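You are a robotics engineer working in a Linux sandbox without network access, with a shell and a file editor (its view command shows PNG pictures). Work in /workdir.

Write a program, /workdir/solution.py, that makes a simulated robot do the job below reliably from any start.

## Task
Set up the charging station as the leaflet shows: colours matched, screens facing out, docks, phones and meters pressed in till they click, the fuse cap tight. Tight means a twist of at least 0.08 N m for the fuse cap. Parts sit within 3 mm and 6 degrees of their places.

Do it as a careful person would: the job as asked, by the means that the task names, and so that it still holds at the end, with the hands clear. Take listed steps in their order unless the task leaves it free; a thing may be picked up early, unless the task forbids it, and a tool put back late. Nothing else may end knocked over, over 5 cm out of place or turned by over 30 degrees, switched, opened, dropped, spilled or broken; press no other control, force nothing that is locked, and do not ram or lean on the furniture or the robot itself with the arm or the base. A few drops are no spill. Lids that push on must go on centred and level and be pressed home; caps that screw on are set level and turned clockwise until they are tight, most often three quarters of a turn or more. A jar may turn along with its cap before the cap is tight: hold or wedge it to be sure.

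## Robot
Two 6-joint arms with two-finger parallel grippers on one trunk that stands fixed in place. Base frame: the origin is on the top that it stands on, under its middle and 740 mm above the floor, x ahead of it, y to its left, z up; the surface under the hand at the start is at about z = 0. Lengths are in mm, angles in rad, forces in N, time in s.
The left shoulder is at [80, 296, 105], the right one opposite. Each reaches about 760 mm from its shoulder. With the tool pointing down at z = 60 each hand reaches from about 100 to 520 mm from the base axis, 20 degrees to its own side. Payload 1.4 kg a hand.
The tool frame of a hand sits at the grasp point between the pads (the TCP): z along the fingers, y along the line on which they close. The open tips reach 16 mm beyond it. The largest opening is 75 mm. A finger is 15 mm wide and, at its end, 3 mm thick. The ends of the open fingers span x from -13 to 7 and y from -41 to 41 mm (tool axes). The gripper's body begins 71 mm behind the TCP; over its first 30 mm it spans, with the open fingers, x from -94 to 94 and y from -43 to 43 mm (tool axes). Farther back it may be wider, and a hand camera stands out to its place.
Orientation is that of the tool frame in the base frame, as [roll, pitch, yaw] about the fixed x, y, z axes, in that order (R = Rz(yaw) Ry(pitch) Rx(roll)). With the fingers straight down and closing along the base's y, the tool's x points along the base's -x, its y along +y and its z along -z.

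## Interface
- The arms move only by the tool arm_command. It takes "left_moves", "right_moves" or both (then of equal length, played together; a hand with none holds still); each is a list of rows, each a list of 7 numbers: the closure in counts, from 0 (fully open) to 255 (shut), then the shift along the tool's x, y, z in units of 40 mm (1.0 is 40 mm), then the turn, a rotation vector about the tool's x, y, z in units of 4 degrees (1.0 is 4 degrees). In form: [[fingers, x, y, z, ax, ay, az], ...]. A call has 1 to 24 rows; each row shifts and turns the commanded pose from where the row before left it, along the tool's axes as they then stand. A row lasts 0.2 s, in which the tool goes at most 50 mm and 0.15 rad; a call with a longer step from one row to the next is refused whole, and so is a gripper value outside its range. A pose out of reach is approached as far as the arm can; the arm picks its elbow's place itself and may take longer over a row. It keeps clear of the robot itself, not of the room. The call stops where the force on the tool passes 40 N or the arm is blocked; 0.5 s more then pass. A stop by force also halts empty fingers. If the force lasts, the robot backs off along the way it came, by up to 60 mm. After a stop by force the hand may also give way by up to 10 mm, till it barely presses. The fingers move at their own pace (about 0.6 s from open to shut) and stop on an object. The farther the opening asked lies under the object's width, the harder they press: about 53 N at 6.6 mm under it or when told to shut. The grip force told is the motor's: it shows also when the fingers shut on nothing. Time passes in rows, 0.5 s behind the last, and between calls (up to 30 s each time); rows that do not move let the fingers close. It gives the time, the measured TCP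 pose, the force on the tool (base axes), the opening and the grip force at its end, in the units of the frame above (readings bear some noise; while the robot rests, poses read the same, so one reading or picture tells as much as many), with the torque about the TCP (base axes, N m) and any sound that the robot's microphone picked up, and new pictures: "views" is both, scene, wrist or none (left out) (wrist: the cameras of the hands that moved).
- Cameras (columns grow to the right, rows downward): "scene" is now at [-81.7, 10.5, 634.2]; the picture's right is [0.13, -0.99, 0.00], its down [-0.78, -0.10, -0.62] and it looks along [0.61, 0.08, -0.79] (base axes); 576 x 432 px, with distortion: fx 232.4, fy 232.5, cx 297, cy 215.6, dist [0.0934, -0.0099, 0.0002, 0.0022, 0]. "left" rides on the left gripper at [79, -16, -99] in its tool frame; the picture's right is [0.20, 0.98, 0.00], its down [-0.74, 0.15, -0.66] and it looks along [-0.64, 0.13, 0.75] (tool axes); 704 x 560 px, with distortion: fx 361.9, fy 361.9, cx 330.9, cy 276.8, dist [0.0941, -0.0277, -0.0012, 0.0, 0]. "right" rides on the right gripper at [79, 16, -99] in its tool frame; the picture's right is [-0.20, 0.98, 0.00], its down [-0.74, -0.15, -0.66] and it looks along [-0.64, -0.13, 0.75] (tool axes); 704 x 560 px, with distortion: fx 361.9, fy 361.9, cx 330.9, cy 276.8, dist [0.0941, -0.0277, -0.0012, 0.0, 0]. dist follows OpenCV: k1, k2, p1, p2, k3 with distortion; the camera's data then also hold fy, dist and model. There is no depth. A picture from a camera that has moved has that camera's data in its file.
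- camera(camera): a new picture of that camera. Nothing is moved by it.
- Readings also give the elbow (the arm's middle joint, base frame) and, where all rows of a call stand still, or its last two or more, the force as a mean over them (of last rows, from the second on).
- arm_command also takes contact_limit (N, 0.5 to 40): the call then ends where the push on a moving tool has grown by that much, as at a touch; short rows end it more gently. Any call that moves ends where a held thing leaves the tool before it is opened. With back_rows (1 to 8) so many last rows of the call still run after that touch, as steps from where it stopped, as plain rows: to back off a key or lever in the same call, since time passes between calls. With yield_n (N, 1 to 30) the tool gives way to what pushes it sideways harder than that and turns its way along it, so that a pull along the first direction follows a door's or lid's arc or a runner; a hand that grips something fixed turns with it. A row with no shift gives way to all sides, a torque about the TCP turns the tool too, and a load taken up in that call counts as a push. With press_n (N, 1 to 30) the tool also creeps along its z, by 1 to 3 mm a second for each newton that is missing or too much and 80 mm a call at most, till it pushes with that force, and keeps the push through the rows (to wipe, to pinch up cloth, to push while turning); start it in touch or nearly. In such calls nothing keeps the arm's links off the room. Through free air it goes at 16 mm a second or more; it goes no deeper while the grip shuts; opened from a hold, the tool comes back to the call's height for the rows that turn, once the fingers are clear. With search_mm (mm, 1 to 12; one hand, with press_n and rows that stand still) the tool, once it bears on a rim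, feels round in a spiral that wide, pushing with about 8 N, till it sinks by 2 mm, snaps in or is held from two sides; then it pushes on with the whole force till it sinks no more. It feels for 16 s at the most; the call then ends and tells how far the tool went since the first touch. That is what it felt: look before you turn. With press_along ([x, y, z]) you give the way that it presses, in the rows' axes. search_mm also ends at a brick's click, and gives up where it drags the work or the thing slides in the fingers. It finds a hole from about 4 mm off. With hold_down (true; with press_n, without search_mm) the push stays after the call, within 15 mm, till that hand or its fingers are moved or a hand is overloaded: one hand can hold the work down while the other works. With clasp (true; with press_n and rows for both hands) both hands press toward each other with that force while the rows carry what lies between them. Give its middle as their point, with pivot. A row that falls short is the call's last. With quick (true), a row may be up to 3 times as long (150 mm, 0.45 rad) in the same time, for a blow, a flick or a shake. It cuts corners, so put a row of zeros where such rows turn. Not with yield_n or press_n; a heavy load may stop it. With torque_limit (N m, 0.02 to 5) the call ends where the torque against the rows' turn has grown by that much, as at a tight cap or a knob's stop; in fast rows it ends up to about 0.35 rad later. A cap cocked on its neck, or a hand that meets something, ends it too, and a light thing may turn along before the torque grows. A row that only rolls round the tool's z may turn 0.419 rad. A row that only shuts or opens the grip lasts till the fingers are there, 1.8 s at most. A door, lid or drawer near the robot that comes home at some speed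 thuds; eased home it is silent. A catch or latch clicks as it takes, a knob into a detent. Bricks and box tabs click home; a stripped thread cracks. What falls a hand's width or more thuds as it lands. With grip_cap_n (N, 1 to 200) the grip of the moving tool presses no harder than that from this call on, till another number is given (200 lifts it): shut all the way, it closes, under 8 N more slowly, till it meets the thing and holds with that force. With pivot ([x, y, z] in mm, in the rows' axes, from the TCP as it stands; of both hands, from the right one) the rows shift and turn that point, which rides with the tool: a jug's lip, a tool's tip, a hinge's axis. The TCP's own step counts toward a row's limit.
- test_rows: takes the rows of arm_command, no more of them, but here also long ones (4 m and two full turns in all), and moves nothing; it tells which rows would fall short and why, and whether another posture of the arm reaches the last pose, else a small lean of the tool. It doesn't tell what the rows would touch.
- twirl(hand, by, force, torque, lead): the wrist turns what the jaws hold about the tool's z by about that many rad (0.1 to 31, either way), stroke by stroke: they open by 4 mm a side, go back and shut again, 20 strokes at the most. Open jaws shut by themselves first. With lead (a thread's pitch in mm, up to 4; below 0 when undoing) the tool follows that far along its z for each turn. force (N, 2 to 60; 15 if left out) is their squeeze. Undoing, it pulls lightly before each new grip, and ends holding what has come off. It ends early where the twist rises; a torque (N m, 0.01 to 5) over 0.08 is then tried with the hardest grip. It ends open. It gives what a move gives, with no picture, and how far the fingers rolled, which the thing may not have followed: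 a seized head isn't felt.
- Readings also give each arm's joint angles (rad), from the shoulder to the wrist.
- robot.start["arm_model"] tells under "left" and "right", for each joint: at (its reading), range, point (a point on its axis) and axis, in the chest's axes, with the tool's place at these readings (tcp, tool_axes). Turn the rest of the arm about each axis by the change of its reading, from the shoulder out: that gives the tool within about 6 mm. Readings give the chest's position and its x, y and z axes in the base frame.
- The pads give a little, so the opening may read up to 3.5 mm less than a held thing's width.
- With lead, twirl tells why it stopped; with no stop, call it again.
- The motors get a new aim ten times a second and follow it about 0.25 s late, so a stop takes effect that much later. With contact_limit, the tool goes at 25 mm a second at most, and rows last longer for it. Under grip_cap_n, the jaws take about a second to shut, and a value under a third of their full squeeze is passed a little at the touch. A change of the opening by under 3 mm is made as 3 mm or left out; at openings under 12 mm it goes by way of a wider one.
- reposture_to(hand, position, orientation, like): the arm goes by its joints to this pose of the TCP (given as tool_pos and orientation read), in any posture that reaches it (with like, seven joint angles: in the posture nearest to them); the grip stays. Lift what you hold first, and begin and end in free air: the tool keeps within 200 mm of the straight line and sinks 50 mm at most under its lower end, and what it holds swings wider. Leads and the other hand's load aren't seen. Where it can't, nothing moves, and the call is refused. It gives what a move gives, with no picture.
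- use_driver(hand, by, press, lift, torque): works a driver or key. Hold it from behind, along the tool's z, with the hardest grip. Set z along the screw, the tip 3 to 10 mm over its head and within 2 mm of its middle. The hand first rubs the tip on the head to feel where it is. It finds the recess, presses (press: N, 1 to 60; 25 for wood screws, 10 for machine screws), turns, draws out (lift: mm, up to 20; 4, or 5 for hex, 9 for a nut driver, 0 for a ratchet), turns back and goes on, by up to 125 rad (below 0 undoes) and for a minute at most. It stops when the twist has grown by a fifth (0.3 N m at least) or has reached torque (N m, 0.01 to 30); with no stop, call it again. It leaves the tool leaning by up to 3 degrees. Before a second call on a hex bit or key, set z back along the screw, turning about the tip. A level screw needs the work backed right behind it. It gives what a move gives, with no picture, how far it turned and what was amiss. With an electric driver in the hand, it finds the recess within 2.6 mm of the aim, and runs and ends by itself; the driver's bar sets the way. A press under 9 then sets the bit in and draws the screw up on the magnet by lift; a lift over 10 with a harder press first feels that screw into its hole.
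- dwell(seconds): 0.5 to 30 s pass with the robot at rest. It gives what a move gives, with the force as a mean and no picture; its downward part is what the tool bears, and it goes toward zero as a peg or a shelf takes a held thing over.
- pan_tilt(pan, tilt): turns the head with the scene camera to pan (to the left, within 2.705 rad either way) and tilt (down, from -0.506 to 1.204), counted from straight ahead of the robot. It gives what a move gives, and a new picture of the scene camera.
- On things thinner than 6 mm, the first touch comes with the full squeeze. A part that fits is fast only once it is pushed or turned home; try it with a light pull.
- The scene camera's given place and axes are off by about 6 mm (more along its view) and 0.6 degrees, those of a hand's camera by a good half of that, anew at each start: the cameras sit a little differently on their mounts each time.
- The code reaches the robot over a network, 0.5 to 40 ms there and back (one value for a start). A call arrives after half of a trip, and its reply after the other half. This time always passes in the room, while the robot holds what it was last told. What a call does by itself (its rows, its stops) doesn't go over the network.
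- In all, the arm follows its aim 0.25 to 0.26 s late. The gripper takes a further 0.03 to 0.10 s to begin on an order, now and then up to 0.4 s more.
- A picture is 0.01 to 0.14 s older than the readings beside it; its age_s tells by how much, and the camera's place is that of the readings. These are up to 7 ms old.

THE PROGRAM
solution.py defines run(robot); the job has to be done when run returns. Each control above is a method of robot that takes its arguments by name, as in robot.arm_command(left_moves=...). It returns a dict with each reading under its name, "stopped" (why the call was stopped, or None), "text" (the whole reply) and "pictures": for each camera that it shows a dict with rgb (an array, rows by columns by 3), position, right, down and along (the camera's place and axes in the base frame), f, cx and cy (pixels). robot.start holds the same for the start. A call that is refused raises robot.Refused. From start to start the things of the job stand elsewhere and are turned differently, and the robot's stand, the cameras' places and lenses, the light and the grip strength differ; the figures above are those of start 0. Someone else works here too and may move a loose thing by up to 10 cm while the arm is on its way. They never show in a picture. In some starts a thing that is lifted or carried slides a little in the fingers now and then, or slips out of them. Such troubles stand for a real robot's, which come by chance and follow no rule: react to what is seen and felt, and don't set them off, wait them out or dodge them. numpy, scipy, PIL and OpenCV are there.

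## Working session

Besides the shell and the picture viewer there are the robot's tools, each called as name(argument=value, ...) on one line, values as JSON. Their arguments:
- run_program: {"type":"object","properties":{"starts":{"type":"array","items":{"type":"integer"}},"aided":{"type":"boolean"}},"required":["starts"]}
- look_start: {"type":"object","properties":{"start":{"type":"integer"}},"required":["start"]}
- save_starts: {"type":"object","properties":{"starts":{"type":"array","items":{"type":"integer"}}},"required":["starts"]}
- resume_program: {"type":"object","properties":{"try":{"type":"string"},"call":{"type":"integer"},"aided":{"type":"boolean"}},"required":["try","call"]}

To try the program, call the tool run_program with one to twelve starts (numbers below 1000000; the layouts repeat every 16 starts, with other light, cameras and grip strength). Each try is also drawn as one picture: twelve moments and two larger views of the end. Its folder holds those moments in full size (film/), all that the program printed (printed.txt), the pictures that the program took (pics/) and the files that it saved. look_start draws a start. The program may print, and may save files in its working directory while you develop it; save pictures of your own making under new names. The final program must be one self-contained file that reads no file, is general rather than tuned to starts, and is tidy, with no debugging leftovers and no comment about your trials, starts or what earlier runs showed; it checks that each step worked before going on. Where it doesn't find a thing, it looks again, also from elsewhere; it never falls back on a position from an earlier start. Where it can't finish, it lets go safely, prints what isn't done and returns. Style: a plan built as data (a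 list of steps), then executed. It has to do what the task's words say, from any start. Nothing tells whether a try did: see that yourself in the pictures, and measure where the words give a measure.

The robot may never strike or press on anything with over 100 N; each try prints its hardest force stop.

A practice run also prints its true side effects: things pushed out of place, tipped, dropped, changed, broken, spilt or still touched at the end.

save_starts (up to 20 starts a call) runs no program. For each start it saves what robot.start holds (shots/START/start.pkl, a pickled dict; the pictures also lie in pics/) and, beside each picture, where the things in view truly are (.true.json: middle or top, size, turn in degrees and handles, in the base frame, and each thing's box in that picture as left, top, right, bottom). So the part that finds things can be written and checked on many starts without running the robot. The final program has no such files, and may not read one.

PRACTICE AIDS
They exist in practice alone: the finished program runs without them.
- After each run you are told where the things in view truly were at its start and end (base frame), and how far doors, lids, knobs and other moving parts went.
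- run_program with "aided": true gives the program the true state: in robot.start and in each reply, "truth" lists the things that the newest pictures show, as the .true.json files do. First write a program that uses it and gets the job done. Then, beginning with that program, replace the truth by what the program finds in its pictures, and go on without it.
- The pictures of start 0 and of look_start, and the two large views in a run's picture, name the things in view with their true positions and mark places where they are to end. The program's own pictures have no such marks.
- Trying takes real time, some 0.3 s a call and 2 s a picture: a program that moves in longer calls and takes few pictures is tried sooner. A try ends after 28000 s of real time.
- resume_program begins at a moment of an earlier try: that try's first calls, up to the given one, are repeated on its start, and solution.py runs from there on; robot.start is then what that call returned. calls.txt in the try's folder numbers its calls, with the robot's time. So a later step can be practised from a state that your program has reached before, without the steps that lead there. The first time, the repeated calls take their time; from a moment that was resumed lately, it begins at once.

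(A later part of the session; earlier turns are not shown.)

```bash
cd /workdir && cat src/45_arm.py src/55_room.py
```

```text
# ---------------------------------------------------------------- moving an arm

# Per joint: N m per rad; the lag by friction in rad, unloaded and per N m; the bend in rad per N m; the play in rad.
STIFFNESS = np.array([78, 78, 78, 10, 10, 10.0])
FRICTION = np.array([[6, 3.6, 3.6, 9.9, 10.5, 10.5], [0, 1.95, 1.95, 3.5, 5, 0]]) / 1000
SAG = np.array([0, 1, 5, 10, 5, 5]) / 1000
BACKLASH = np.array([3.3, 0.8, 0.4, 1.1, 2.4, 2.1]) / 1000
SHOULDER, WRIST = np.array([[0, 1, 0, 0, 0, 0], [0, 0, 0, 1, 1, 0]])
WIDEST = 75.0
PINCH = np.array([-1.0, 0.0, 6.0])
PHONE_WEIGHT = 1.3


class Trouble(Exception):
    """Something did not go as planned."""


class Missing(Trouble):
    """A part is nowhere to be seen."""

    def __init__(self, part):
        super().__init__(f"the {part.name} was not found")
        self.part = part


class Arm:
    """One arm. q is what its motors read and told what they were told; errors turn q into the true angles."""

    def __init__(self, robot, side):
        self.robot, self.side, self.chain = robot, side, Chain(robot.start, side)
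        self.errors = np.array([np.zeros(6), SAG, BACKLASH, np.zeros(6)])
        self.slack, self.closure, self.clicked = np.zeros(6), 0.0, False
        self.held = self.in_hand = self.hold_doubt = self.width = None
        self.read(robot.start)
        self.told = self.q.copy()
        self.gains = View(robot.start["pictures"][side]).gains
        self.nominal_mount = inv(self.chain.forward(self.q)[0][0]) @ View(robot.start["pictures"][side]).T
        self.mount, self.mount_support = self.nominal_mount, 0.5
        self.parked = self.solve(pose((220, 380 if side == "left" else -320, 280), tool_axes(15 * (side == "left"), 45)))[0][0]

    def read(self, reply):
        self.reply = reply
        value = lambda name: np.array(reply[f"{self.side}_{name}"], float)
        q = value("joint angles")[JOINTS]
        told = pose(value("tool_pos"), Rotation.from_euler("xyz", value("orientation")).as_matrix())
        T, noise = self.chain.forward(q)[0][0], np.repeat([0.12, 0.0006], 3)
        J = self.chain.jacobian(q)[0] / noise[:, None]
        miss = (gap(T, told).reshape(2, 3) @ T[:3, :3].T).ravel() / noise
        self.q = q + np.linalg.solve(J.T @ J + np.eye(6) / 0.0006 ** 2, J.T @ miss)
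        self.opening, self.force = float(value("finger_gap")), value("contact_force")

    def load(self, q):
        """Torque of the held part's weight about each joint, in N m."""
        if self.held is None or self.held.kind != "phone":
            return np.zeros_like(np.atleast_2d(q))
        return -PHONE_WEIGHT / 1000 * self.chain.jacobian(q, apply(self.in_hand, self.held.middle))[:, 2]

    def droop(self, q):
        """How far the joints give way to the weight that the motors do not make up for."""
        return (self.load(q) + 0.03 * self.chain.own_weight(q)) / STIFFNESS

    def friction(self, q):
        return FRICTION[0] + FRICTION[1] * abs(self.chain.own_weight(q) + self.load(q))

    @property
    def aim(self):
        """Where the motors would come to rest without friction."""
        return self.told + self.droop(self.told)[0]

    def error_terms(self, q, slack):
        """What each kind of error (offset, sag, backlash, local rest) is multiplied with."""
        q = np.atleast_2d(q)
        return np.stack([np.ones_like(q), self.chain.own_weight(q) + self.load(q), -slack + 0 * q, np.ones_like(q)], 1)

    def true_angles(self, q, slack):
        return q + (self.error_terms(q, slack) * self.errors).sum(1)

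    def motor_angles(self, true, slack=0.0):
        return true - (self.error_terms(true, slack) * self.errors).sum(1)

    @property
    def angles(self):
        return self.true_angles(self.q, self.slack)[0]

    @property
    def tool(self):
        return self.chain.forward(self.angles)[0][0]

    @property
    def foot(self):
        """The point that pushes, in the tool frame."""
        return self.in_hand[:3, 3] if self.held else PINCH

    def blinds(self):
        """What hides things from the hand's camera, as (shape, pose in the hand, margin)."""
        hand = [(finger_shape(round(self.opening)) + PALM, np.eye(4), 1.5)]
        return hand + [(self.held.shape, self.in_hand, 1.5)] if self.held else hand

    def solve(self, T):
        """True joint angles for tool poses, and how far their motors stay from the ends of their ranges."""
        true, margin = self.chain.inverse(T)
        return true, np.minimum(margin + 0.02, self.chain.margin(true - self.errors[0]))

    def send(self, aims, opening=None, look=False, **options):
        """Plays one row for each of the aims. Gives why the arm was stopped, if it was."""
        aims = np.asarray(aims)
        if opening is not None:
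            self.closure = float(np.clip(255 * (1 - opening / WIDEST), 0, 255))
        told = np.clip(aims - self.droop(aims), self.chain.range[:, 0] + 0.004, self.chain.range[:, 1] - 0.004)
        for first in range(0, len(aims), 24):
            part = slice(first, first + 24)
            poses = self.chain.forward(np.r_[[self.told], told[part]])[0]
            rows = [[self.closure, *(gap(A, B) / np.repeat([40, np.radians(4)], 3)).tolist()]
                    for A, B in zip(poses, poses[1:])]
            views = "wrist" if look and part.stop >= len(aims) else "none"
            before = self.q
            self.take(self.robot.arm_command(**{self.side + "_moves": rows}, views=views, **options))
            stopped = self.reply["stopped"] or ("out of reach" if "out of reach" in self.reply["text"] else None)
            self.track_slack(before, [] if stopped else aims[part])
            self.told = self.q.copy() if stopped else told[part][-1]
            if self.has_lost():
                raise Trouble(f"the {self.held.name} slipped out of the hand")
            if stopped:
                return stopped
        return None

    def has_lost(self):
        return self.held is not None and self.opening < self.width - 3.5

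    def track_slack(self, start, aims):
        """Notes on which side of its backlash each joint lies, from how far it has gone since it last turned round."""
        at, way, lag = start, np.zeros(6), self.friction(self.q)[0]
        for aim in aims:
            dragged = np.clip(at, aim - lag, aim + lag)
            back = (dragged - at) * way < 0
            self.slack = np.clip(self.slack + back * (at - start) / BACKLASH, -1, 1)
            start, way, at = np.where(back, at, start), np.where(dragged == at, way, dragged - at), dragged
        self.slack = np.clip(self.slack + (self.q - start) / np.maximum(BACKLASH, 0.0015), -1, 1)

    def take(self, reply):
        self.read(reply)
        heard = " ".join(line for line in reply["text"].lower().splitlines() if line.startswith("heard"))
        for sound in re.findall("snap|click|pop", heard):
            self.clicked = sound != "pop"

    def rows(self, path, pace=1.0):
        """Aims along a path of aims, at a share of full speed, starting and ending gently."""
        path = np.asarray(path)
        pieces = np.maximum(np.ceil(abs(np.diff(path, axis=0)).max(1) / 0.03).astype(int), 1)
        path = np.concatenate([np.linspace(a, b, n, endpoint=False) for a, b, n in zip(path, path[1:], pieces)] + [path[-1:]])
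        T = self.chain.forward(path)[0]
        turn = Rotation.from_matrix(T[:-1, :3, :3].transpose(0, 2, 1) @ T[1:, :3, :3]).magnitude()
        cost = np.max([norm(np.diff(T[:, :3, 3], axis=0)) / 45, turn / 0.135, abs(np.diff(path, axis=0)).max(1) / 0.2], 0)
        cost = np.r_[0, np.cumsum(cost + 1e-9)]
        for count in itertools.count(1):
            speeds = np.minimum(pace, np.minimum(0.4 * np.arange(1, count + 1), 0.12 * 2.2 ** np.arange(count)[::-1].clip(0, 9)))
            if speeds.sum() >= cost[-1]:
                marks = np.cumsum(speeds) / speeds.sum() * cost[-1]
                return np.stack([np.interp(marks, cost, column) for column in path.T], 1)

    def lead(self, path):
        """Aims for true joint angles: each motor that has to move leads by what friction takes."""
        way, trail, aims = np.zeros(6), self.angles, []
        for true, motor, lag in zip(path, self.motor_angles(path), self.friction(path)):
            moves = abs(true - trail) > 0.0012
            way, trail = np.where(moves, np.sign(true - trail), way), np.where(moves, true, trail)
            aims.append(np.where(way, motor + way * (lag + self.errors[2]), self.q))
        return np.array(aims)

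    def play(self, aims, rest=1, **options):
        """Sends aims, splitting steps that are too long."""
        T = self.chain.forward(np.r_[[self.aim], aims])[0]
        steps = [gap(A, B) for A, B in zip(T, T[1:])]
        counts = [int(max(norm(d[:3]) / 47, norm(d[3:]) / 0.14)) + 1 for d in steps]
        aims = np.concatenate([np.linspace(a, b, n + 1)[1:] for a, b, n in zip([self.aim, *aims], aims, counts)])
        return self.send(np.r_[aims, np.tile(aims[-1], (rest, 1))], **options)

    def follow(self, path, pace=1.0, **options):
        """Moves through true joint angles."""
        return self.play(self.lead(self.rows(np.r_[[self.angles], np.reshape(path, (-1, 6))], 0.85 * pace)), **options)

    def line(self, goal):
        """Joint angles along the straight way of the tool to a pose."""
        here = self.tool
        count = int(max(norm(gap(here, goal)[:3]) / 12, norm(gap(here, goal)[3:]) / 0.1)) + 1
        return self.solve([between(here, goal, (k + 1) / count) for k in range(count)])[0]

    def reach(self, goal, within=1.5):
        """Goes slowly to a nearby pose, and once more if the pinch is not there."""
        for _ in range(2):
            if self.follow(self.line(goal), 0.2) or norm(apply(goal, PINCH) - apply(self.tool, PINCH)) < within:
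                break

    def sight(self, point):
        """The turns of the shoulder and of two wrist joints that bring the foot to a point."""
        J = self.chain.jacobian(self.angles, self.foot)[0, :3] * (SHOULDER + WRIST)
        return np.linalg.pinv(J) @ (point - apply(self.tool, self.foot))

    def steer(self, point):
        """Turns the wrist until the shoulder alone can lower the foot on to a point."""
        for _ in range(6):
            turn = self.sight(point) * WRIST
            way = np.sign(turn) * (abs(turn) > 0.003)
            if not way.any():
                return
            lag = np.clip((self.aim - self.q) * way, *np.outer((1, 1.6), self.friction(self.q)))
            self.send([self.q + way * (abs(turn) + lag + BACKLASH * (1 - way * self.slack))] * 2)

    def lower(self, point, beyond, **options):
        """Lowers the foot by the shoulder alone, while friction holds the other joints."""
        turn, lag = self.sight(point - beyond * Z), self.friction(self.q)[0]
        return self.play([self.q + (share * turn + lag) * SHOULDER for share in (0.3, 0.55, 0.8, 1)], **options)

    def press(self, true, pushes, **options):
        """Aims at joint angles and so far beyond them that the foot gives each of the pushes in turn.

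        A push is a force in N and a twist about the vertical in N m.
        """
        J, lag = self.chain.jacobian(true, self.foot)[0], self.friction(true)
        torques = np.reshape(pushes, (-1, 4)) @ np.r_[J[:3] / 1000, J[5:]]
        bends = (1 / STIFFNESS + self.errors[1]) * torques + np.tanh(torques / (2 * lag * STIFFNESS)) * lag
        return self.play(self.motor_angles(true) + bends, **options)

    def set_fingers(self, opening, **options):
        return self.send([self.aim], opening, **options)

    def settle(self):
        """Aims the motors where they stand. That ends any push, and the drift that the rows gather."""
        told = self.q - self.droop(self.q)[0]
        T = self.chain.forward(told)[0][0]
        try:
            self.take(self.robot.reposture_to(hand=self.side, position=T[:3, 3].tolist(), like=np.insert(told, 2, 0).tolist(),
                                              orientation=Rotation.from_matrix(T[:3, :3]).as_euler("xyz").tolist()))
            self.told = told
        except self.robot.Refused:
            self.play([self.q])

# ---------------------------------------------------------------- things, seats and free space

FREE, BENCH_TOP = 14.0, 1.2
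FACES = [np.eye(3), *(rot(axis, way * np.pi / 2) for axis in (Y, X) for way in (-1, 1)), rot(Y, np.pi)]


def block(x, y, z, T=np.eye(4)):
    """A box between the given bounds, as the pose of its middle and its half sizes."""
    low, high = np.array([x, y, z], float).T
    return T @ pose((low + high) / 2), (high - low) / 2


def depth_in(P, T, half):
    """How far points lie outside a box (below 0: inside)."""
    d = abs((P - T[:3, 3].astype(P.dtype)) @ T[:3, :3].astype(P.dtype)) - half.astype(P.dtype)
    out = np.maximum(d, 0)
    return np.sqrt(np.einsum("...k,...k", out, out)) + np.minimum(np.maximum(np.maximum(d[..., 0], d[..., 1]), d[..., 2]), 0)


def skin(T, half, spacing, radius=0.0):
    """Balls (x, y, z, radius) over the surface of a box."""
    grid = np.array(list(itertools.product(*[np.linspace(-1, 1, int(2 * h / spacing) + 2) for h in half])))
    P = apply(T, grid[abs(grid).max(1) == 1] * half)
    return np.c_[P, np.full(len(P), radius)]


@functools.lru_cache
def hand_balls(side, opening):
    """Groups of balls that cover a hand: each finger, the body and the camera."""
    finger = []
    for z in np.arange(16, -60, -4.5):
        far = np.interp(-z, (-16, 10, 25, 37, 45, 52, 58), (-7, -25, -39, -52, -67, -84, -95))
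        thick, spare = np.interp(-z, (-16, 10, 48, 60), (3, 7.5, 19, 21)), np.interp(-z, (0, 60), (0, 2))
        finger += [(x, thick + opening / 2, z, spare) for x in np.linspace(far, 7, int((7 - far) / 7) + 2)]
        finger += [(far, y + opening / 2, z, spare) for y in np.arange(0, thick - 1, 5)] + [(7, opening / 2, z, 0)]
    body = skin(*block((-89, 3), (-38, 38), (-100, -68)), 13, 9)
    camera = np.array([87, -16 if side == "left" else 16, -108, 26.0])
    stalk = np.linspace((-20, 0, -130, 15), camera - (0, 0, 0, 11), 7)
    motor = [(-44, 0, z, 42) for z in (-115, -140, -166)]
    return [np.array(finger), np.array(finger) * (1, -1, 1, 1), body, np.r_[[camera], stalk, motor]]


@functools.lru_cache
def guard_balls(side, opening):
    """The balls round a hand that the robot itself keeps off the arm's own foot and upper arm."""
    finger = [(0, 2, 10, 17), (0, 2, -15, 17), (0, 10, -50, 24), (-40, 10, -50, 24), (-85, 10, -55, 24)]
    body = [(87, -16 if side == "left" else 16, -103, 29), (35, 0, -116, 20), (-44, 0, -140, 26)]
    return np.array([(x, s * (y + opening / 2), z, r) for x, y, z, r in finger for s in (-1, 1)]
                    + [(x, y, -84, 14) for x in (-80, -44, -8) for y in (-30, 30)] + body)


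def off_line(P, a, b):
    """How far points lie from the stretch between a and b."""
    share = np.clip(((P - a) * (b - a)).sum(-1) / norm(b - a) ** 2, 0, 1)
    return norm(P - a - share[..., None] * (b - a))


class Thing:
    """Anything on the bench. T is its pose (None while its place is unknown) and seat what it stands in."""

    def __init__(self, name, kind, shape):
        self.name, self.kind, self.shape = name, kind, shape
        self.T = self.seat = None
        self.blocks = [block(*np.c_[solid.points.min(0), solid.points.max(0)]) for solid in shape.solids]
        if kind == "leaflet":
            self.blocks = [block((-3, 60), (-218, 218), (0, 306), pose(R=rot(Y, np.radians(31.8))))]
        self.corners = np.concatenate([solid.points for solid in shape.solids])
        self.middle = (self.corners.min(0) + self.corners.max(0)) / 2
        self.radius = norm(self.corners - self.middle).max()
        self.balls = np.concatenate([skin(T, half, self.radius / 8 + 2) for T, half in self.blocks])
        self.roughness = spread(0.1, 0.06) if kind == "station" else spread(0.3, np.degrees(0.3 / self.radius))


class Seat:
    """A place for a part on a base thing (None: the bench). The hand sets the part in by depth; let go, it sinks by drop.

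    The way in is narrow from the height mouth down. A part is to end in its home.
    """

    def __init__(self, base, offset, depth=0.0, play=spread((1.5, 1.5, 0.5), (1, 1, 3)), home=False, clicks=False,
                 drop=0.0, mouth=None):
        self.base, self.offset, self.depth, self.play = base, offset, depth, play
        self.home, self.clicks, self.drop, self.mouth = home, clicks, drop, mouth or depth

    @property
    def T(self):
        return self.base.T @ self.offset if self.base else self.offset

    def but(self, **changes):
        other = copy.copy(self)
        vars(other).update(changes)
        return other

    def turned(self, yaw):
        return self.but(offset=self.offset @ pose(R=rot(Z, yaw)))

    def loosely(self):
        """The same place for a part that is not pressed home."""
        short = 2.0 * self.clicks
        return self.but(offset=shifted(self.offset, short * Z), depth=self.depth - short, mouth=self.mouth - short,
                        home=False, clicks=False)

    def same(self, other):
        return other is not None and other.base is self.base and norm(other.offset[:2, 3] - self.offset[:2, 3]) < 1


def at_home(part):
    return part.seat is not None and part.seat.home


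def face_of(T):
    """Of the ways that a part can lie, the one nearest to a pose."""
    return max(FACES, key=lambda face: face[2] @ T[2, :3])


def resting(part, R, spot, yaw):
    """The pose of a part that is turned by R and then by yaw, and touches the ground at a spot."""
    R = rot(Z, yaw) @ R
    return pose(spot - np.r_[R[:2] @ part.middle, (part.corners @ R[2]).min()], R)


class Room:
    """What an arm has to keep off. The fixed parts are given from the station, which stands among them."""

    AROUND_STATION = [block((-900, 900), (-900, 900), (-200, -STATION_TOP + MAT)),
                      block((330, 500), (-900, 900), (-50, 900)), block((-900, 500), (-800, -630), (-50, 900)),
                      block((-250, 330), (520, 900), (-50, 70)), block((130, 330), (500, 900), (-50, 230)),
                      block((5, 35), (-218, 182), (-40, -26))]
    AROUND_ROBOT = [block((-130, 55), (-50, 50), (0, 700)), block((10, 105), (255, 345), (0, 140)),
                    block((10, 105), (-345, -255), (0, 140))]

    def __init__(self, arm, other_hand, things, survey):
        self.arm, station = arm, things[0]
        self.blocks = [(None, station.T @ T, half) for T, half in self.AROUND_STATION]
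        self.blocks += [(None, T, half) for T, half in self.AROUND_ROBOT]
        self.blocks.append((None, *block((-100, 115), (-70, 70), (-215, 20), other_hand)))
        for thing in things:
            if thing.T is not None:
                grow = np.clip(1.5 * survey.sway(thing, station) - 3, 0, 20) * np.array([1, 1, 0.2])
                self.blocks += [(thing, thing.T @ T, half + grow) for T, half in thing.blocks]

    def with_thing(self, thing, T):
        """The same room with one thing elsewhere."""
        room = copy.copy(self)
        room.blocks = [b for b in self.blocks if b[0] is not thing] + [(thing, T @ B, half) for B, half in thing.blocks]
        return room

    def distance(self, T, balls, without=(), limit=40.0, floor=True):
        """How far a group of balls, at each of the poses T, stays from everything (up to a limit)."""
        out = np.full(len(T), limit)
        middle = (balls[:, :3].min(0) + balls[:, :3].max(0)) / 2
        centres, size = T[:, :3, :3] @ middle + T[:, :3, 3], (norm(balls[:, :3] - middle) + balls[:, 3]).max()
        P = (balls[:, :3] @ T[:, :3, :3].transpose(0, 2, 1) + T[:, None, :3, 3]).astype(np.float32)
        for thing, place, half in self.blocks[not floor:]:
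            if thing is None or thing not in without:
                near = depth_in(centres, place, half) < size + out
                if near.any():
                    out[near] = np.minimum(out[near], (depth_in(P[near], place, half) - balls[:, 3]).min(1))
        return out

    def off_itself(self, q, opening):
        """How far the hand stays from where the robot would halt it for its own arm's sake."""
        T, joints, _ = self.arm.chain.forward(self.arm.motor_angles(q))
        balls, foot = guard_balls(self.arm.side, round(opening)), joints[0, 0] * (1, 1, 0)
        P = balls[:, :3] @ T[:, :3, :3].transpose(0, 2, 1) + T[:, None, :3, 3]
        return (np.minimum(off_line(P, foot, foot + 82 * Z) - 61, off_line(P, joints[:, [1]], joints[:, [2]]) - 34) - balls[:, 3]).min(1)

    def clearance(self, q, opening, load=None, without=()):
        """How far the arm stays from everything. load: a part and its pose in the hand."""
        T, joints, _ = self.arm.chain.forward(q)
        without = (*without, load[0]) if load else without
        out = np.min([self.distance(T, balls, without) for balls in hand_balls(self.arm.side, round(opening))], 0)
        links = np.stack([joints[:, 2], (joints[:, 2] + joints[:, 3]) / 2, joints[:, 3], joints[:, 4]], 1)
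        out = np.minimum(out, np.min([depth_in(links, place, half) for _, place, half in self.blocks], (0, 2)) - 42)
        out = np.minimum(out, self.off_itself(q, opening))
        return np.minimum(out, self.distance(T @ load[1], load[0].balls, without)) if load else out

    def way_out(self, T, opening, load=None, rise=0.0, least=1.0):
        """Tool poses that lead from T, first straight up by rise, into free air; None where there are none."""
        start = shifted(T, rise * Z)
        if rise:
            q, margin = self.arm.solve([shifted(T, h * Z) for h in np.linspace(0, rise, 4)])
            if margin.min() < 0.01 or self.clearance(q, opening, without=load[:1] if load else ()).min() < least:
                return None
        back = unit((T[:3, 0] - T[:3, 2]) * (1, 1, 0))
        ways = unit([Z, Z + 0.5 * back, -T[:3, 2], Z + 1.2 * back, 0.3 * Z + back])
        lengths = np.arange(0, 130, 6.0)
        q, margin = self.arm.solve([shifted(start, way * length) for way in ways for length in lengths])
        clear = np.where(margin > 0.01, self.clearance(q, opening, load), -9).reshape(len(ways), -1)
        fine = np.minimum.accumulate(clear, 1) >= np.minimum(least, clear[:, :1] - 0.3)
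        cost = np.where(fine & (clear > FREE + 2), lengths + 8 * np.arange(len(ways))[:, None], np.inf)
        way, length = np.unravel_index(cost.argmin(), cost.shape)
        return [start, shifted(start, ways[way] * lengths[length])] if np.isfinite(cost.min()) and clear[0, 0] > least - 3 else None

    def passable(self, a, b, opening, load, least):
        count = int(travel(a, b) / 14) + 2
        return all(self.clearance(np.linspace(a, b, count)[part], opening, load).min() > least
                   for part in (slice(count // 2 % 6, None, 6), slice(None)))

    def path(self, a, b, opening, load=None):
        """Joint angles that lead from a to b through free air, by at most two corners; None where there are none."""
        least = min(FREE, self.clearance([a, b], opening, load).min() - 2)
        if self.passable(a, b, opening, load, least):
            return [b]
        chance, count = np.random.default_rng(0), 260
        T = self.arm.chain.forward(a + (b - a) * chance.uniform(-0.2, 1.2, (count, 1)).clip(0, 1))[0]
        T[:, :3, 3] += chance.normal((-0.6, 0, 1), 0.9, (count, 3)) * chance.uniform(20, 110, (count, 1))
        q, margin = self.arm.solve(T)
        q = np.r_[q[margin > 0.03], self.arm.parked + chance.normal(0, 0.3, (30, 6))]
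        q = q[(self.clearance(q, opening, load) > FREE + 8) & (self.arm.chain.margin(q) > 0.03)]
        q = q[np.argsort(travel(a, q) + travel(q, b))]
        first, last = [], []
        for corner in q[:90]:
            ends = [self.passable(corner, end, opening, load, least) for end in (a, b)]
            if all(ends):
                return [corner, b]
            pairs = [(corner, other) for other in last if ends[0]] + [(other, corner) for other in first if ends[1]]
            for one, two in sorted(pairs, key=lambda pair: travel(*pair))[:3]:
                if self.passable(one, two, opening, load, least):
                    return [one, two, b]
            first, last = first + [corner] * ends[0], last + [corner] * ends[1]
        return None


def travel(a, b):
    """Roughly how far the hand goes between two sets of joint angles, in mm."""
    return norm((b - a) * (450, 420, 380, 260, 200, 130))
```

```bash
cd /workdir && cat src/60_route.py src/70_worker.py
```

```text
# ---------------------------------------------------------------- choosing grips

# For each kind of part: the points where it is pinched, the best tilt of the hand, and its width
# across y and across x where it may be gripped that way.
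HANDLING = {
    "fuse": ([(0, 0, 30)], 25, 6.3, None), "cap": ([(0, 0, 17)], 20, 22, None),
    "rest": ([(0, 0, 68), (0, 0, 54), (0, 0, 42)], 24, 50, None), "dock": ([(-3, 0, 25), (5, 0, 24)], 32, 40, 28),
    "phone": ([(0, 0, 102), (0, 0, 88), (0, 0, 74)], 24, 58, None), "meter": ([(0, 0, 48)], 32, 24, None),
}
ROUND, LOOSE = ("fuse", "cap"), ("dock", "cap")
REGRIP, UNSEEN, TUMBLE = 2.0, 0.6, 66
BULGES = np.array([(87, 0, -108, 26), (-95, 0, -58, 2), (-89, 0, -68, 9)])


class Grip:
    """A way for one arm to hold a part: T is the tool's pose in the part's frame."""

    def __init__(self, arm, T, width, cost, play=11):
        self.arm, self.T, self.width, self.cost = arm, T, width, cost
        self.opening = min(width + play, WIDEST)


def grips_for(part, arm):
    points, best, wide, deep = HANDLING[part.kind]
    headings = range(0, 360, 15) if part.kind in ROUND else range(0, 360, 90 if deep else 180)
    grips = []
    for heading, tilt, (k, point) in itertools.product(headings, range(0, 70, 4), enumerate(points)):
        T = pose(point, tool_axes(heading, tilt)) @ pose(-PINCH)
        width = deep if deep and heading % 180 else wide
        grips.append(Grip(arm, T, width, ((tilt - best) / 25) ** 2 + (0.8 if deep else 0.1) * k + 0.3 * (width != wide)))
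    return grips


def side_grips(part, arm, up, ahead, leans, offset, play=11):
    """Grips on a part that lies with its axis up on top, leaning toward its axis ahead. offset: the pinch from its middle."""
    axis = np.cross(ahead, up)
    grips = []
    for lean, across in itertools.product(leans, (axis, -axis)):
        along = -rot(axis, -np.radians(lean)) @ up
        T = pose(part.middle + offset, np.c_[np.cross(across, along), across, along]) @ pose(-PINCH)
        cost = ((lean - np.mean(leans)) / 40) ** 2 + norm(offset) / 10
        grips.append(Grip(arm, T, np.ptp(part.corners @ axis), cost, play))
    return grips


def tumbling_grips(part, arm, up, ahead):
    return side_grips(part, arm, up, ahead, range(-15, 48, 3), 5 * up + 4 * ahead)


def narrow_grips(part, arm, up):
    """Grips of all sorts, hardly opened, to get a part out of a tight spot."""
    return [grip for ahead in np.eye(3)[abs(up) < 0.5] for high, aside in itertools.product((5, 11), (-8, 0, 8))
            for grip in side_grips(part, arm, up, ahead, range(-40, 41, 8), high * up + aside * ahead, 7)]


def has_fallen(part):
    return lean_of(part.T) > np.pi / 4


def foot_in_sight(grip):
    """Whether the hand's camera sees the foot of a part that is held this way, and what lies just under it."""
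    Q = apply(inv(grip.arm.mount) @ inv(grip.T), (0, 0, -8))
    return -Q[1] / Q[2] < 0.68


class Router:
    """Finds the grips, and places for a change of grip, by which a part gets from where it is into a seat."""

    def __init__(self, part, grips, goals, rooms, setbacks):
        self.part, self.grips, self.goals, self.rooms, self.setbacks = part, grips, goals, rooms, setbacks
        self.poses = np.array([grip.T for grip in grips])
        self.owned = {arm: np.array([grip.arm is arm for grip in grips]) for arm in rooms}

    def reach_costs(self, T, seat):
        """For each grip on the part at T: a cost that grows near the ends of the arm's reach and near poses that failed."""
        cost, placed = np.full(len(self.grips), np.inf), T @ self.poses
        lowest = (placed[:, 2, :3] @ BULGES[:, :3].T + placed[:, 2, 3:] - BULGES[:, 3]).min(1)
        for arm, own in self.owned.items():
            these = own & (lowest > MAT + 4)
            if not these.any():
                continue
            tools, raised = placed[these], placed[these]
            raised[:, 2, 3] += seat.depth + 15
            margin = arm.solve(np.r_[tools, raised])[1].reshape(2, -1).min(0)
            cost[these] = np.where(margin > 0.04, np.exp(-margin.clip(0) / 0.12), np.inf)
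            for failed in self.setbacks[arm]:
                apart = norm(tools[:, :3, 3] - failed[:3, 3]) / 40 + norm((tools - failed)[:, :3, :3].reshape(-1, 9)) / 0.7
                cost[these] += 3 * np.exp(-apart ** 2)
        return cost

    def crowding(self, T, seat, usable):
        """For each usable grip on the part at T: a cost that grows as the open hand nears other things or they block its view."""
        cost = np.full(len(self.grips), np.inf)
        for arm, opening in {(grip.arm, grip.opening) for grip in self.grips}:
            these = usable & np.array([grip.arm is arm and grip.opening == opening for grip in self.grips])
            if these.any():
                room, tools = self.rooms[arm], T @ self.poses[these]
                clear = room.clearance(arm.solve(tools)[0], opening, without=[self.part])
                sight = np.c_[np.linspace(arm.mount[:3, 3], 16 * Z, 13)[2:-2], np.zeros(9)]
                blind = room.distance(tools, sight, [self.part], 1.0) < 0
                cost[these] = np.where(clear > 1.0, 1.5 * np.exp(-clear / 4) + 1.5 * blind, np.inf)
        if seat.base and seat is not self.part.seat:
            cost += [(seat.base.kind == "rack") + (0 if foot_in_sight(grip) else 2.5) for grip in self.grips]
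        return cost

    def open_to(self, T, seat, grip):
        """Whether the hand gets to and from the part at T, both empty and loaded."""
        room = self.rooms[grip.arm].with_thing(self.part, T)
        return bool(room.way_out(T @ grip.T, grip.opening)
                    and room.way_out(T @ grip.T, grip.width, (self.part, inv(grip.T)), seat.depth + 5))

    def route(self, stages, hops):
        """The cost and the legs (grip, seat) of the cheapest way into one of the goal seats."""
        seats = [self.part.seat, *self.goals, *stages]
        poses = [self.part.T] + [seat.T for seat in seats[1:]]
        costs = np.array([self.reach_costs(T, seat) + UNSEEN for T, seat in zip(poses, seats)])
        own = np.array([grip.cost for grip in self.grips])
        looked, opened = set(), set()
        for _ in range(900):
            cost, legs = self.cheapest(costs, own, len(self.goals), hops)
            if not np.isfinite(cost):
                break
            visits = [(at, g) for g, *ends in legs for at in ends]
            fresh = [at for at, _ in visits if at not in looked]
            if fresh:
                costs[fresh[0]] += self.crowding(poses[fresh[0]], seats[fresh[0]], np.isfinite(costs[fresh[0]])) - UNSEEN
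                looked.add(fresh[0])
                continue
            for at, g in visits:
                if (at, g) not in opened and not self.open_to(poses[at], seats[at], self.grips[g]):
                    costs[at, g] = np.inf
                    break
                opened.add((at, g))
            else:
                return cost + REGRIP * (hops - 1), [(self.grips[g], seats[end]) for g, _, end in legs]
        return np.inf, []

    @staticmethod
    def cheapest(costs, own, goals, hops):
        """The cost and the legs (grip, from, to) of the cheapest way from place 0 to one of the places 1 to goals."""
        so_far, history = np.r_[0, np.full(len(costs) - 1, np.inf)], []
        for _ in range(hops):
            picks = so_far[:, None] + costs + own
            puts = picks.min(0) + costs
            history.append((picks.argmin(0), puts.argmin(1)))
            so_far = puts.min(1)
            at, best = 1 + so_far[1:1 + goals].argmin(), so_far[1:1 + goals].min()
            so_far[:1 + goals] = np.inf
        legs = []
        for origins, grips in history[::-1]:
            legs.insert(0, (grips[at], origins[grips[at]], at))
            at = legs[0][1]
        return best, legs

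# ---------------------------------------------------------------- moving about and looking

PATROL = [(x, y, -25) for x, ys in ((-130, (300, 100, -100, -300)), (90, (-320, -100, 100, 320))) for y in ys]


class Worker(Bench):
    """Moves the arms about the bench and finds what is not where it was believed to be."""

    def travel(self, arm, goal, opening=None, look=False):
        """Takes a hand through free air to joint angles, with the other one out of the way."""
        other = self.other(arm)
        if travel(other.angles, other.parked) > 60:
            self.park(other)
        self.move(arm, goal, opening, look)

    def move(self, arm, goal, opening=None, look=False):
        room, load = self.room(arm, other_parked=False), (arm.held, arm.in_hand) if arm.held else None
        if room.clearance(arm.angles, arm.opening, load)[0] < FREE - 5:
            way = room.way_out(arm.tool, arm.opening, load, least=-30) or [shifted(arm.tool, 30 * Z)]
            arm.follow(arm.line(way[-1]), 0.3)
        arm.settle()
        path = room.path(arm.angles, goal, max(arm.opening, opening or 0), load)
        if path is None:
            raise Trouble("there is no free way for the hand")
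        if arm.follow(path, 0.7 if load else 1.0, opening=opening, look=look):
            raise Trouble("the arm was stopped on its way")

    def park(self, arm):
        self.move(arm, arm.parked)

    def viewpoint(self, point, distance, arms, taken):
        """The best place (arm, joint angles, camera's position) from which a hand sees a point, away from those taken."""
        places, spots = [], point + 12 * np.r_[np.eye(3), -np.eye(3)[:2]]
        screens = [(solid, inv(thing.T)) for thing in self.things
                   if thing.T is not None and norm(apply(thing.T, thing.middle) - point) > 20
                   for solid in thing.shape.solids if thing.T[2, 3] + solid.points[:, 2].max() > point[2] + 5]
        ways = np.array(list(itertools.product((-50, -25, 0, 25, 50), range(0, 61, 12), range(-100, 101, 25), (1, 1.3, 1.7))))
        for arm in arms:
            reach = point - arm.chain.points[0]
            bearing = np.degrees(np.arctan2(reach[1], reach[0]))
            T = np.array([pose(point, tool_axes(bearing + turn, tilt) @ rot(Z, np.radians(roll))) @ pose(-far * distance * Z)
                          for turn, tilt, roll, far in ways])
            (q, margin), eyes = arm.solve(T), (T @ arm.mount)[:, :3, 3]
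            fine = (margin > 0.08) & np.all([norm(eyes - eye) > 80 for eye in taken], 0)
            if fine.any():
                fine[fine] = self.room(arm).clearance(q[fine], WIDEST) > 28
            slant = np.degrees(np.arccos(unit(eyes - point)[:, 2]))
            cost = 2 * ways[:, 3] + ((slant - 38) / 30) ** 2 + abs(ways[:, 2]) / 150 + abs(ways[:, 0]) / 100
            cost += norm(reach) / 150 + travel(arm.angles, q) / 1500
            hidden = np.zeros((len(spots), len(T)), bool)
            for (solid, back), (k, spot) in itertools.product(screens, enumerate(spots)):
                hidden[k] |= solid.hides(apply(back, spot), apply(back, eyes))
            places += zip((cost + 5 * hidden.mean(0))[fine], itertools.repeat(arm), q[fine], eyes[fine])
        return min(places, key=lambda place: place[0])[1:] if places else None

    def views_of(self, target, distance, count, arms=None):
        """Up to count views from different sides of a point, or of a thing where it is believed to be at the time."""
        taken = []
        for _ in range(count):
            point = apply(target.T, target.middle) if isinstance(target, Thing) else target
            place = self.viewpoint(point, distance, arms or self.arms, taken)
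            if place is None:
                return
            arm, angles, eye = place
            taken.append(eye)
            try:
                self.travel(arm, angles, WIDEST, look=True)
            except Trouble:
                continue
            self.mount_camera(arm)
            yield self.hand_view(arm)

    def head_views(self):
        """Views of the whole bench, with the arms out of the way in one manner after another."""
        for swing, pan, tilt in ((0, 0.12, 1.0), (-0.45, 0.3, 1.1), (0.5, -0.1, 0.9)):
            for arm in self.arms:
                goal = arm.parked + swing * np.eye(6)[0] * (1 if arm.side == "left" else -0.4)
                if travel(arm.angles, goal) > 60:
                    self.move(arm, goal) if self.station.T is not None else arm.follow(goal, look=True)
            yield self.head_view(pan, tilt)

    def survey_bench(self):
        """Lifts the hands out of the way and finds the station, the racks and the loose parts."""
        for arm in self.arms:
            arm.follow(np.r_[arm.line(pose(arm.tool[:3, 3] + (-10, 0, 75), tool_axes(0, 25))), [arm.parked]], look=True)
            self.mount_camera(arm)
        for view in self.head_views():
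            if self.station.T is None:
                if not self.spot_station(view):
                    continue
                self.survey.put(self.leaflet, self.station.T @ pose((145, -15, -36)), spread((4, 45, 1), (0.3, 1, 1)), self.station)
                self.see(view, self.leaflet)
            self.see(view, self.station)
            for rack in self.racks.values():
                if rack.T is None:
                    self.spot_rack(view, rack)
            if self.racks["phone"].T is not None:
                self.sort_phones(view)
            for part in (*self.docks.values(), self.cap):
                for spot in self.blobs(view, part)[:1] if part.T is None else []:
                    self.suspect(part, spot)
            if all(thing.T is not None for thing in self.things):
                break
        if self.station.T is None:
            raise Trouble("the station was not found")

    def calibrate(self, arm):
        """Lets a hand look at the station until its errors are known."""
        good = 0
        for view in self.views_of(apply(self.station.T, (0, 40 if arm.side == "left" else -70, 0)), 170, 5, [arm]):
            good += view.shows_station or self.spot_station(view)
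            self.glance(view)
            if good == 2:
                return
        raise Trouble(f"the {arm.side} hand did not find the station")

    def glance(self, view):
        """Learns from the racks and loose parts that happen to show."""
        for thing in self.things[2:]:
            if thing.T is not None and thing not in self.unsure and not (thing.seat and thing.seat.base) and view.shows(thing):
                self.see(view, thing)

    def find(self, part):
        """Looks at a part from near by, and searches for it if it is not there."""
        for _ in itertools.chain([part] * (part.T is not None), self.search(part)):
            if any(self.recognise(view, part) for view in self.views_of(part, 95, 3)):
                return
        raise Missing(part)

    def recognise(self, view, part):
        """Whether a view shows a part, where it is believed to be or not far from there."""
        base, saved = part.seat.base, self.survey.save()
        if base and base.kind == "rack":
            found = self.see_in_rack(view, part) or self.spot_rack(view, base) and self.see_in_rack(view, part)
        elif part not in self.unsure and self.see(view, part):
            found = True
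        elif base:
            self.survey.put(part, part.T, spread(3, 3), base)
            found = self.see(view, part)
            if not found:
                self.survey.restore(saved)
        else:
            near = [spot for spot in self.blobs(view, part) if norm(spot - part.T[:3, 3]) < 140][:2]
            found = any(self.identify(view, part, spot) for spot in near)
            if near and not found:
                self.suspect(part, near[0])
        if found:
            self.unsure.discard(part)
        return found

    def see_in_rack(self, view, part):
        rack = part.seat.base
        if self.see(view, rack) and rack in self.unsure and self.sort_phones(view):
            self.unsure.discard(rack)
        for other in self.parts_in(rack):
            if other is not part:
                self.see(view, other)
        return self.see(view, part)

    def search(self, part):
        """Looks over the bench with the head, then with the hands. Yields whenever the part has a new likely place."""
        base, tried = part.seat.base if part.seat else None, []
        if base is None and part.kind not in LOOSE or base and base.kind != "rack":
            return
        patrol = (view for spot in PATROL for view in self.views_of(apply(self.station.T, spot), 150, 1))
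        for view in itertools.chain(self.head_views(), patrol):
            if not view.arm:
                self.see(view, self.station)
            if base:
                if (self.spot_rack(view, base) or not view.arm) and part.T is not None:
                    yield part
                continue
            for spot in self.blobs(view, part)[:2]:
                if all(norm(spot - other) > 30 for other in tried):
                    tried.append(spot)
                    self.suspect(part, spot)
                    yield part
```

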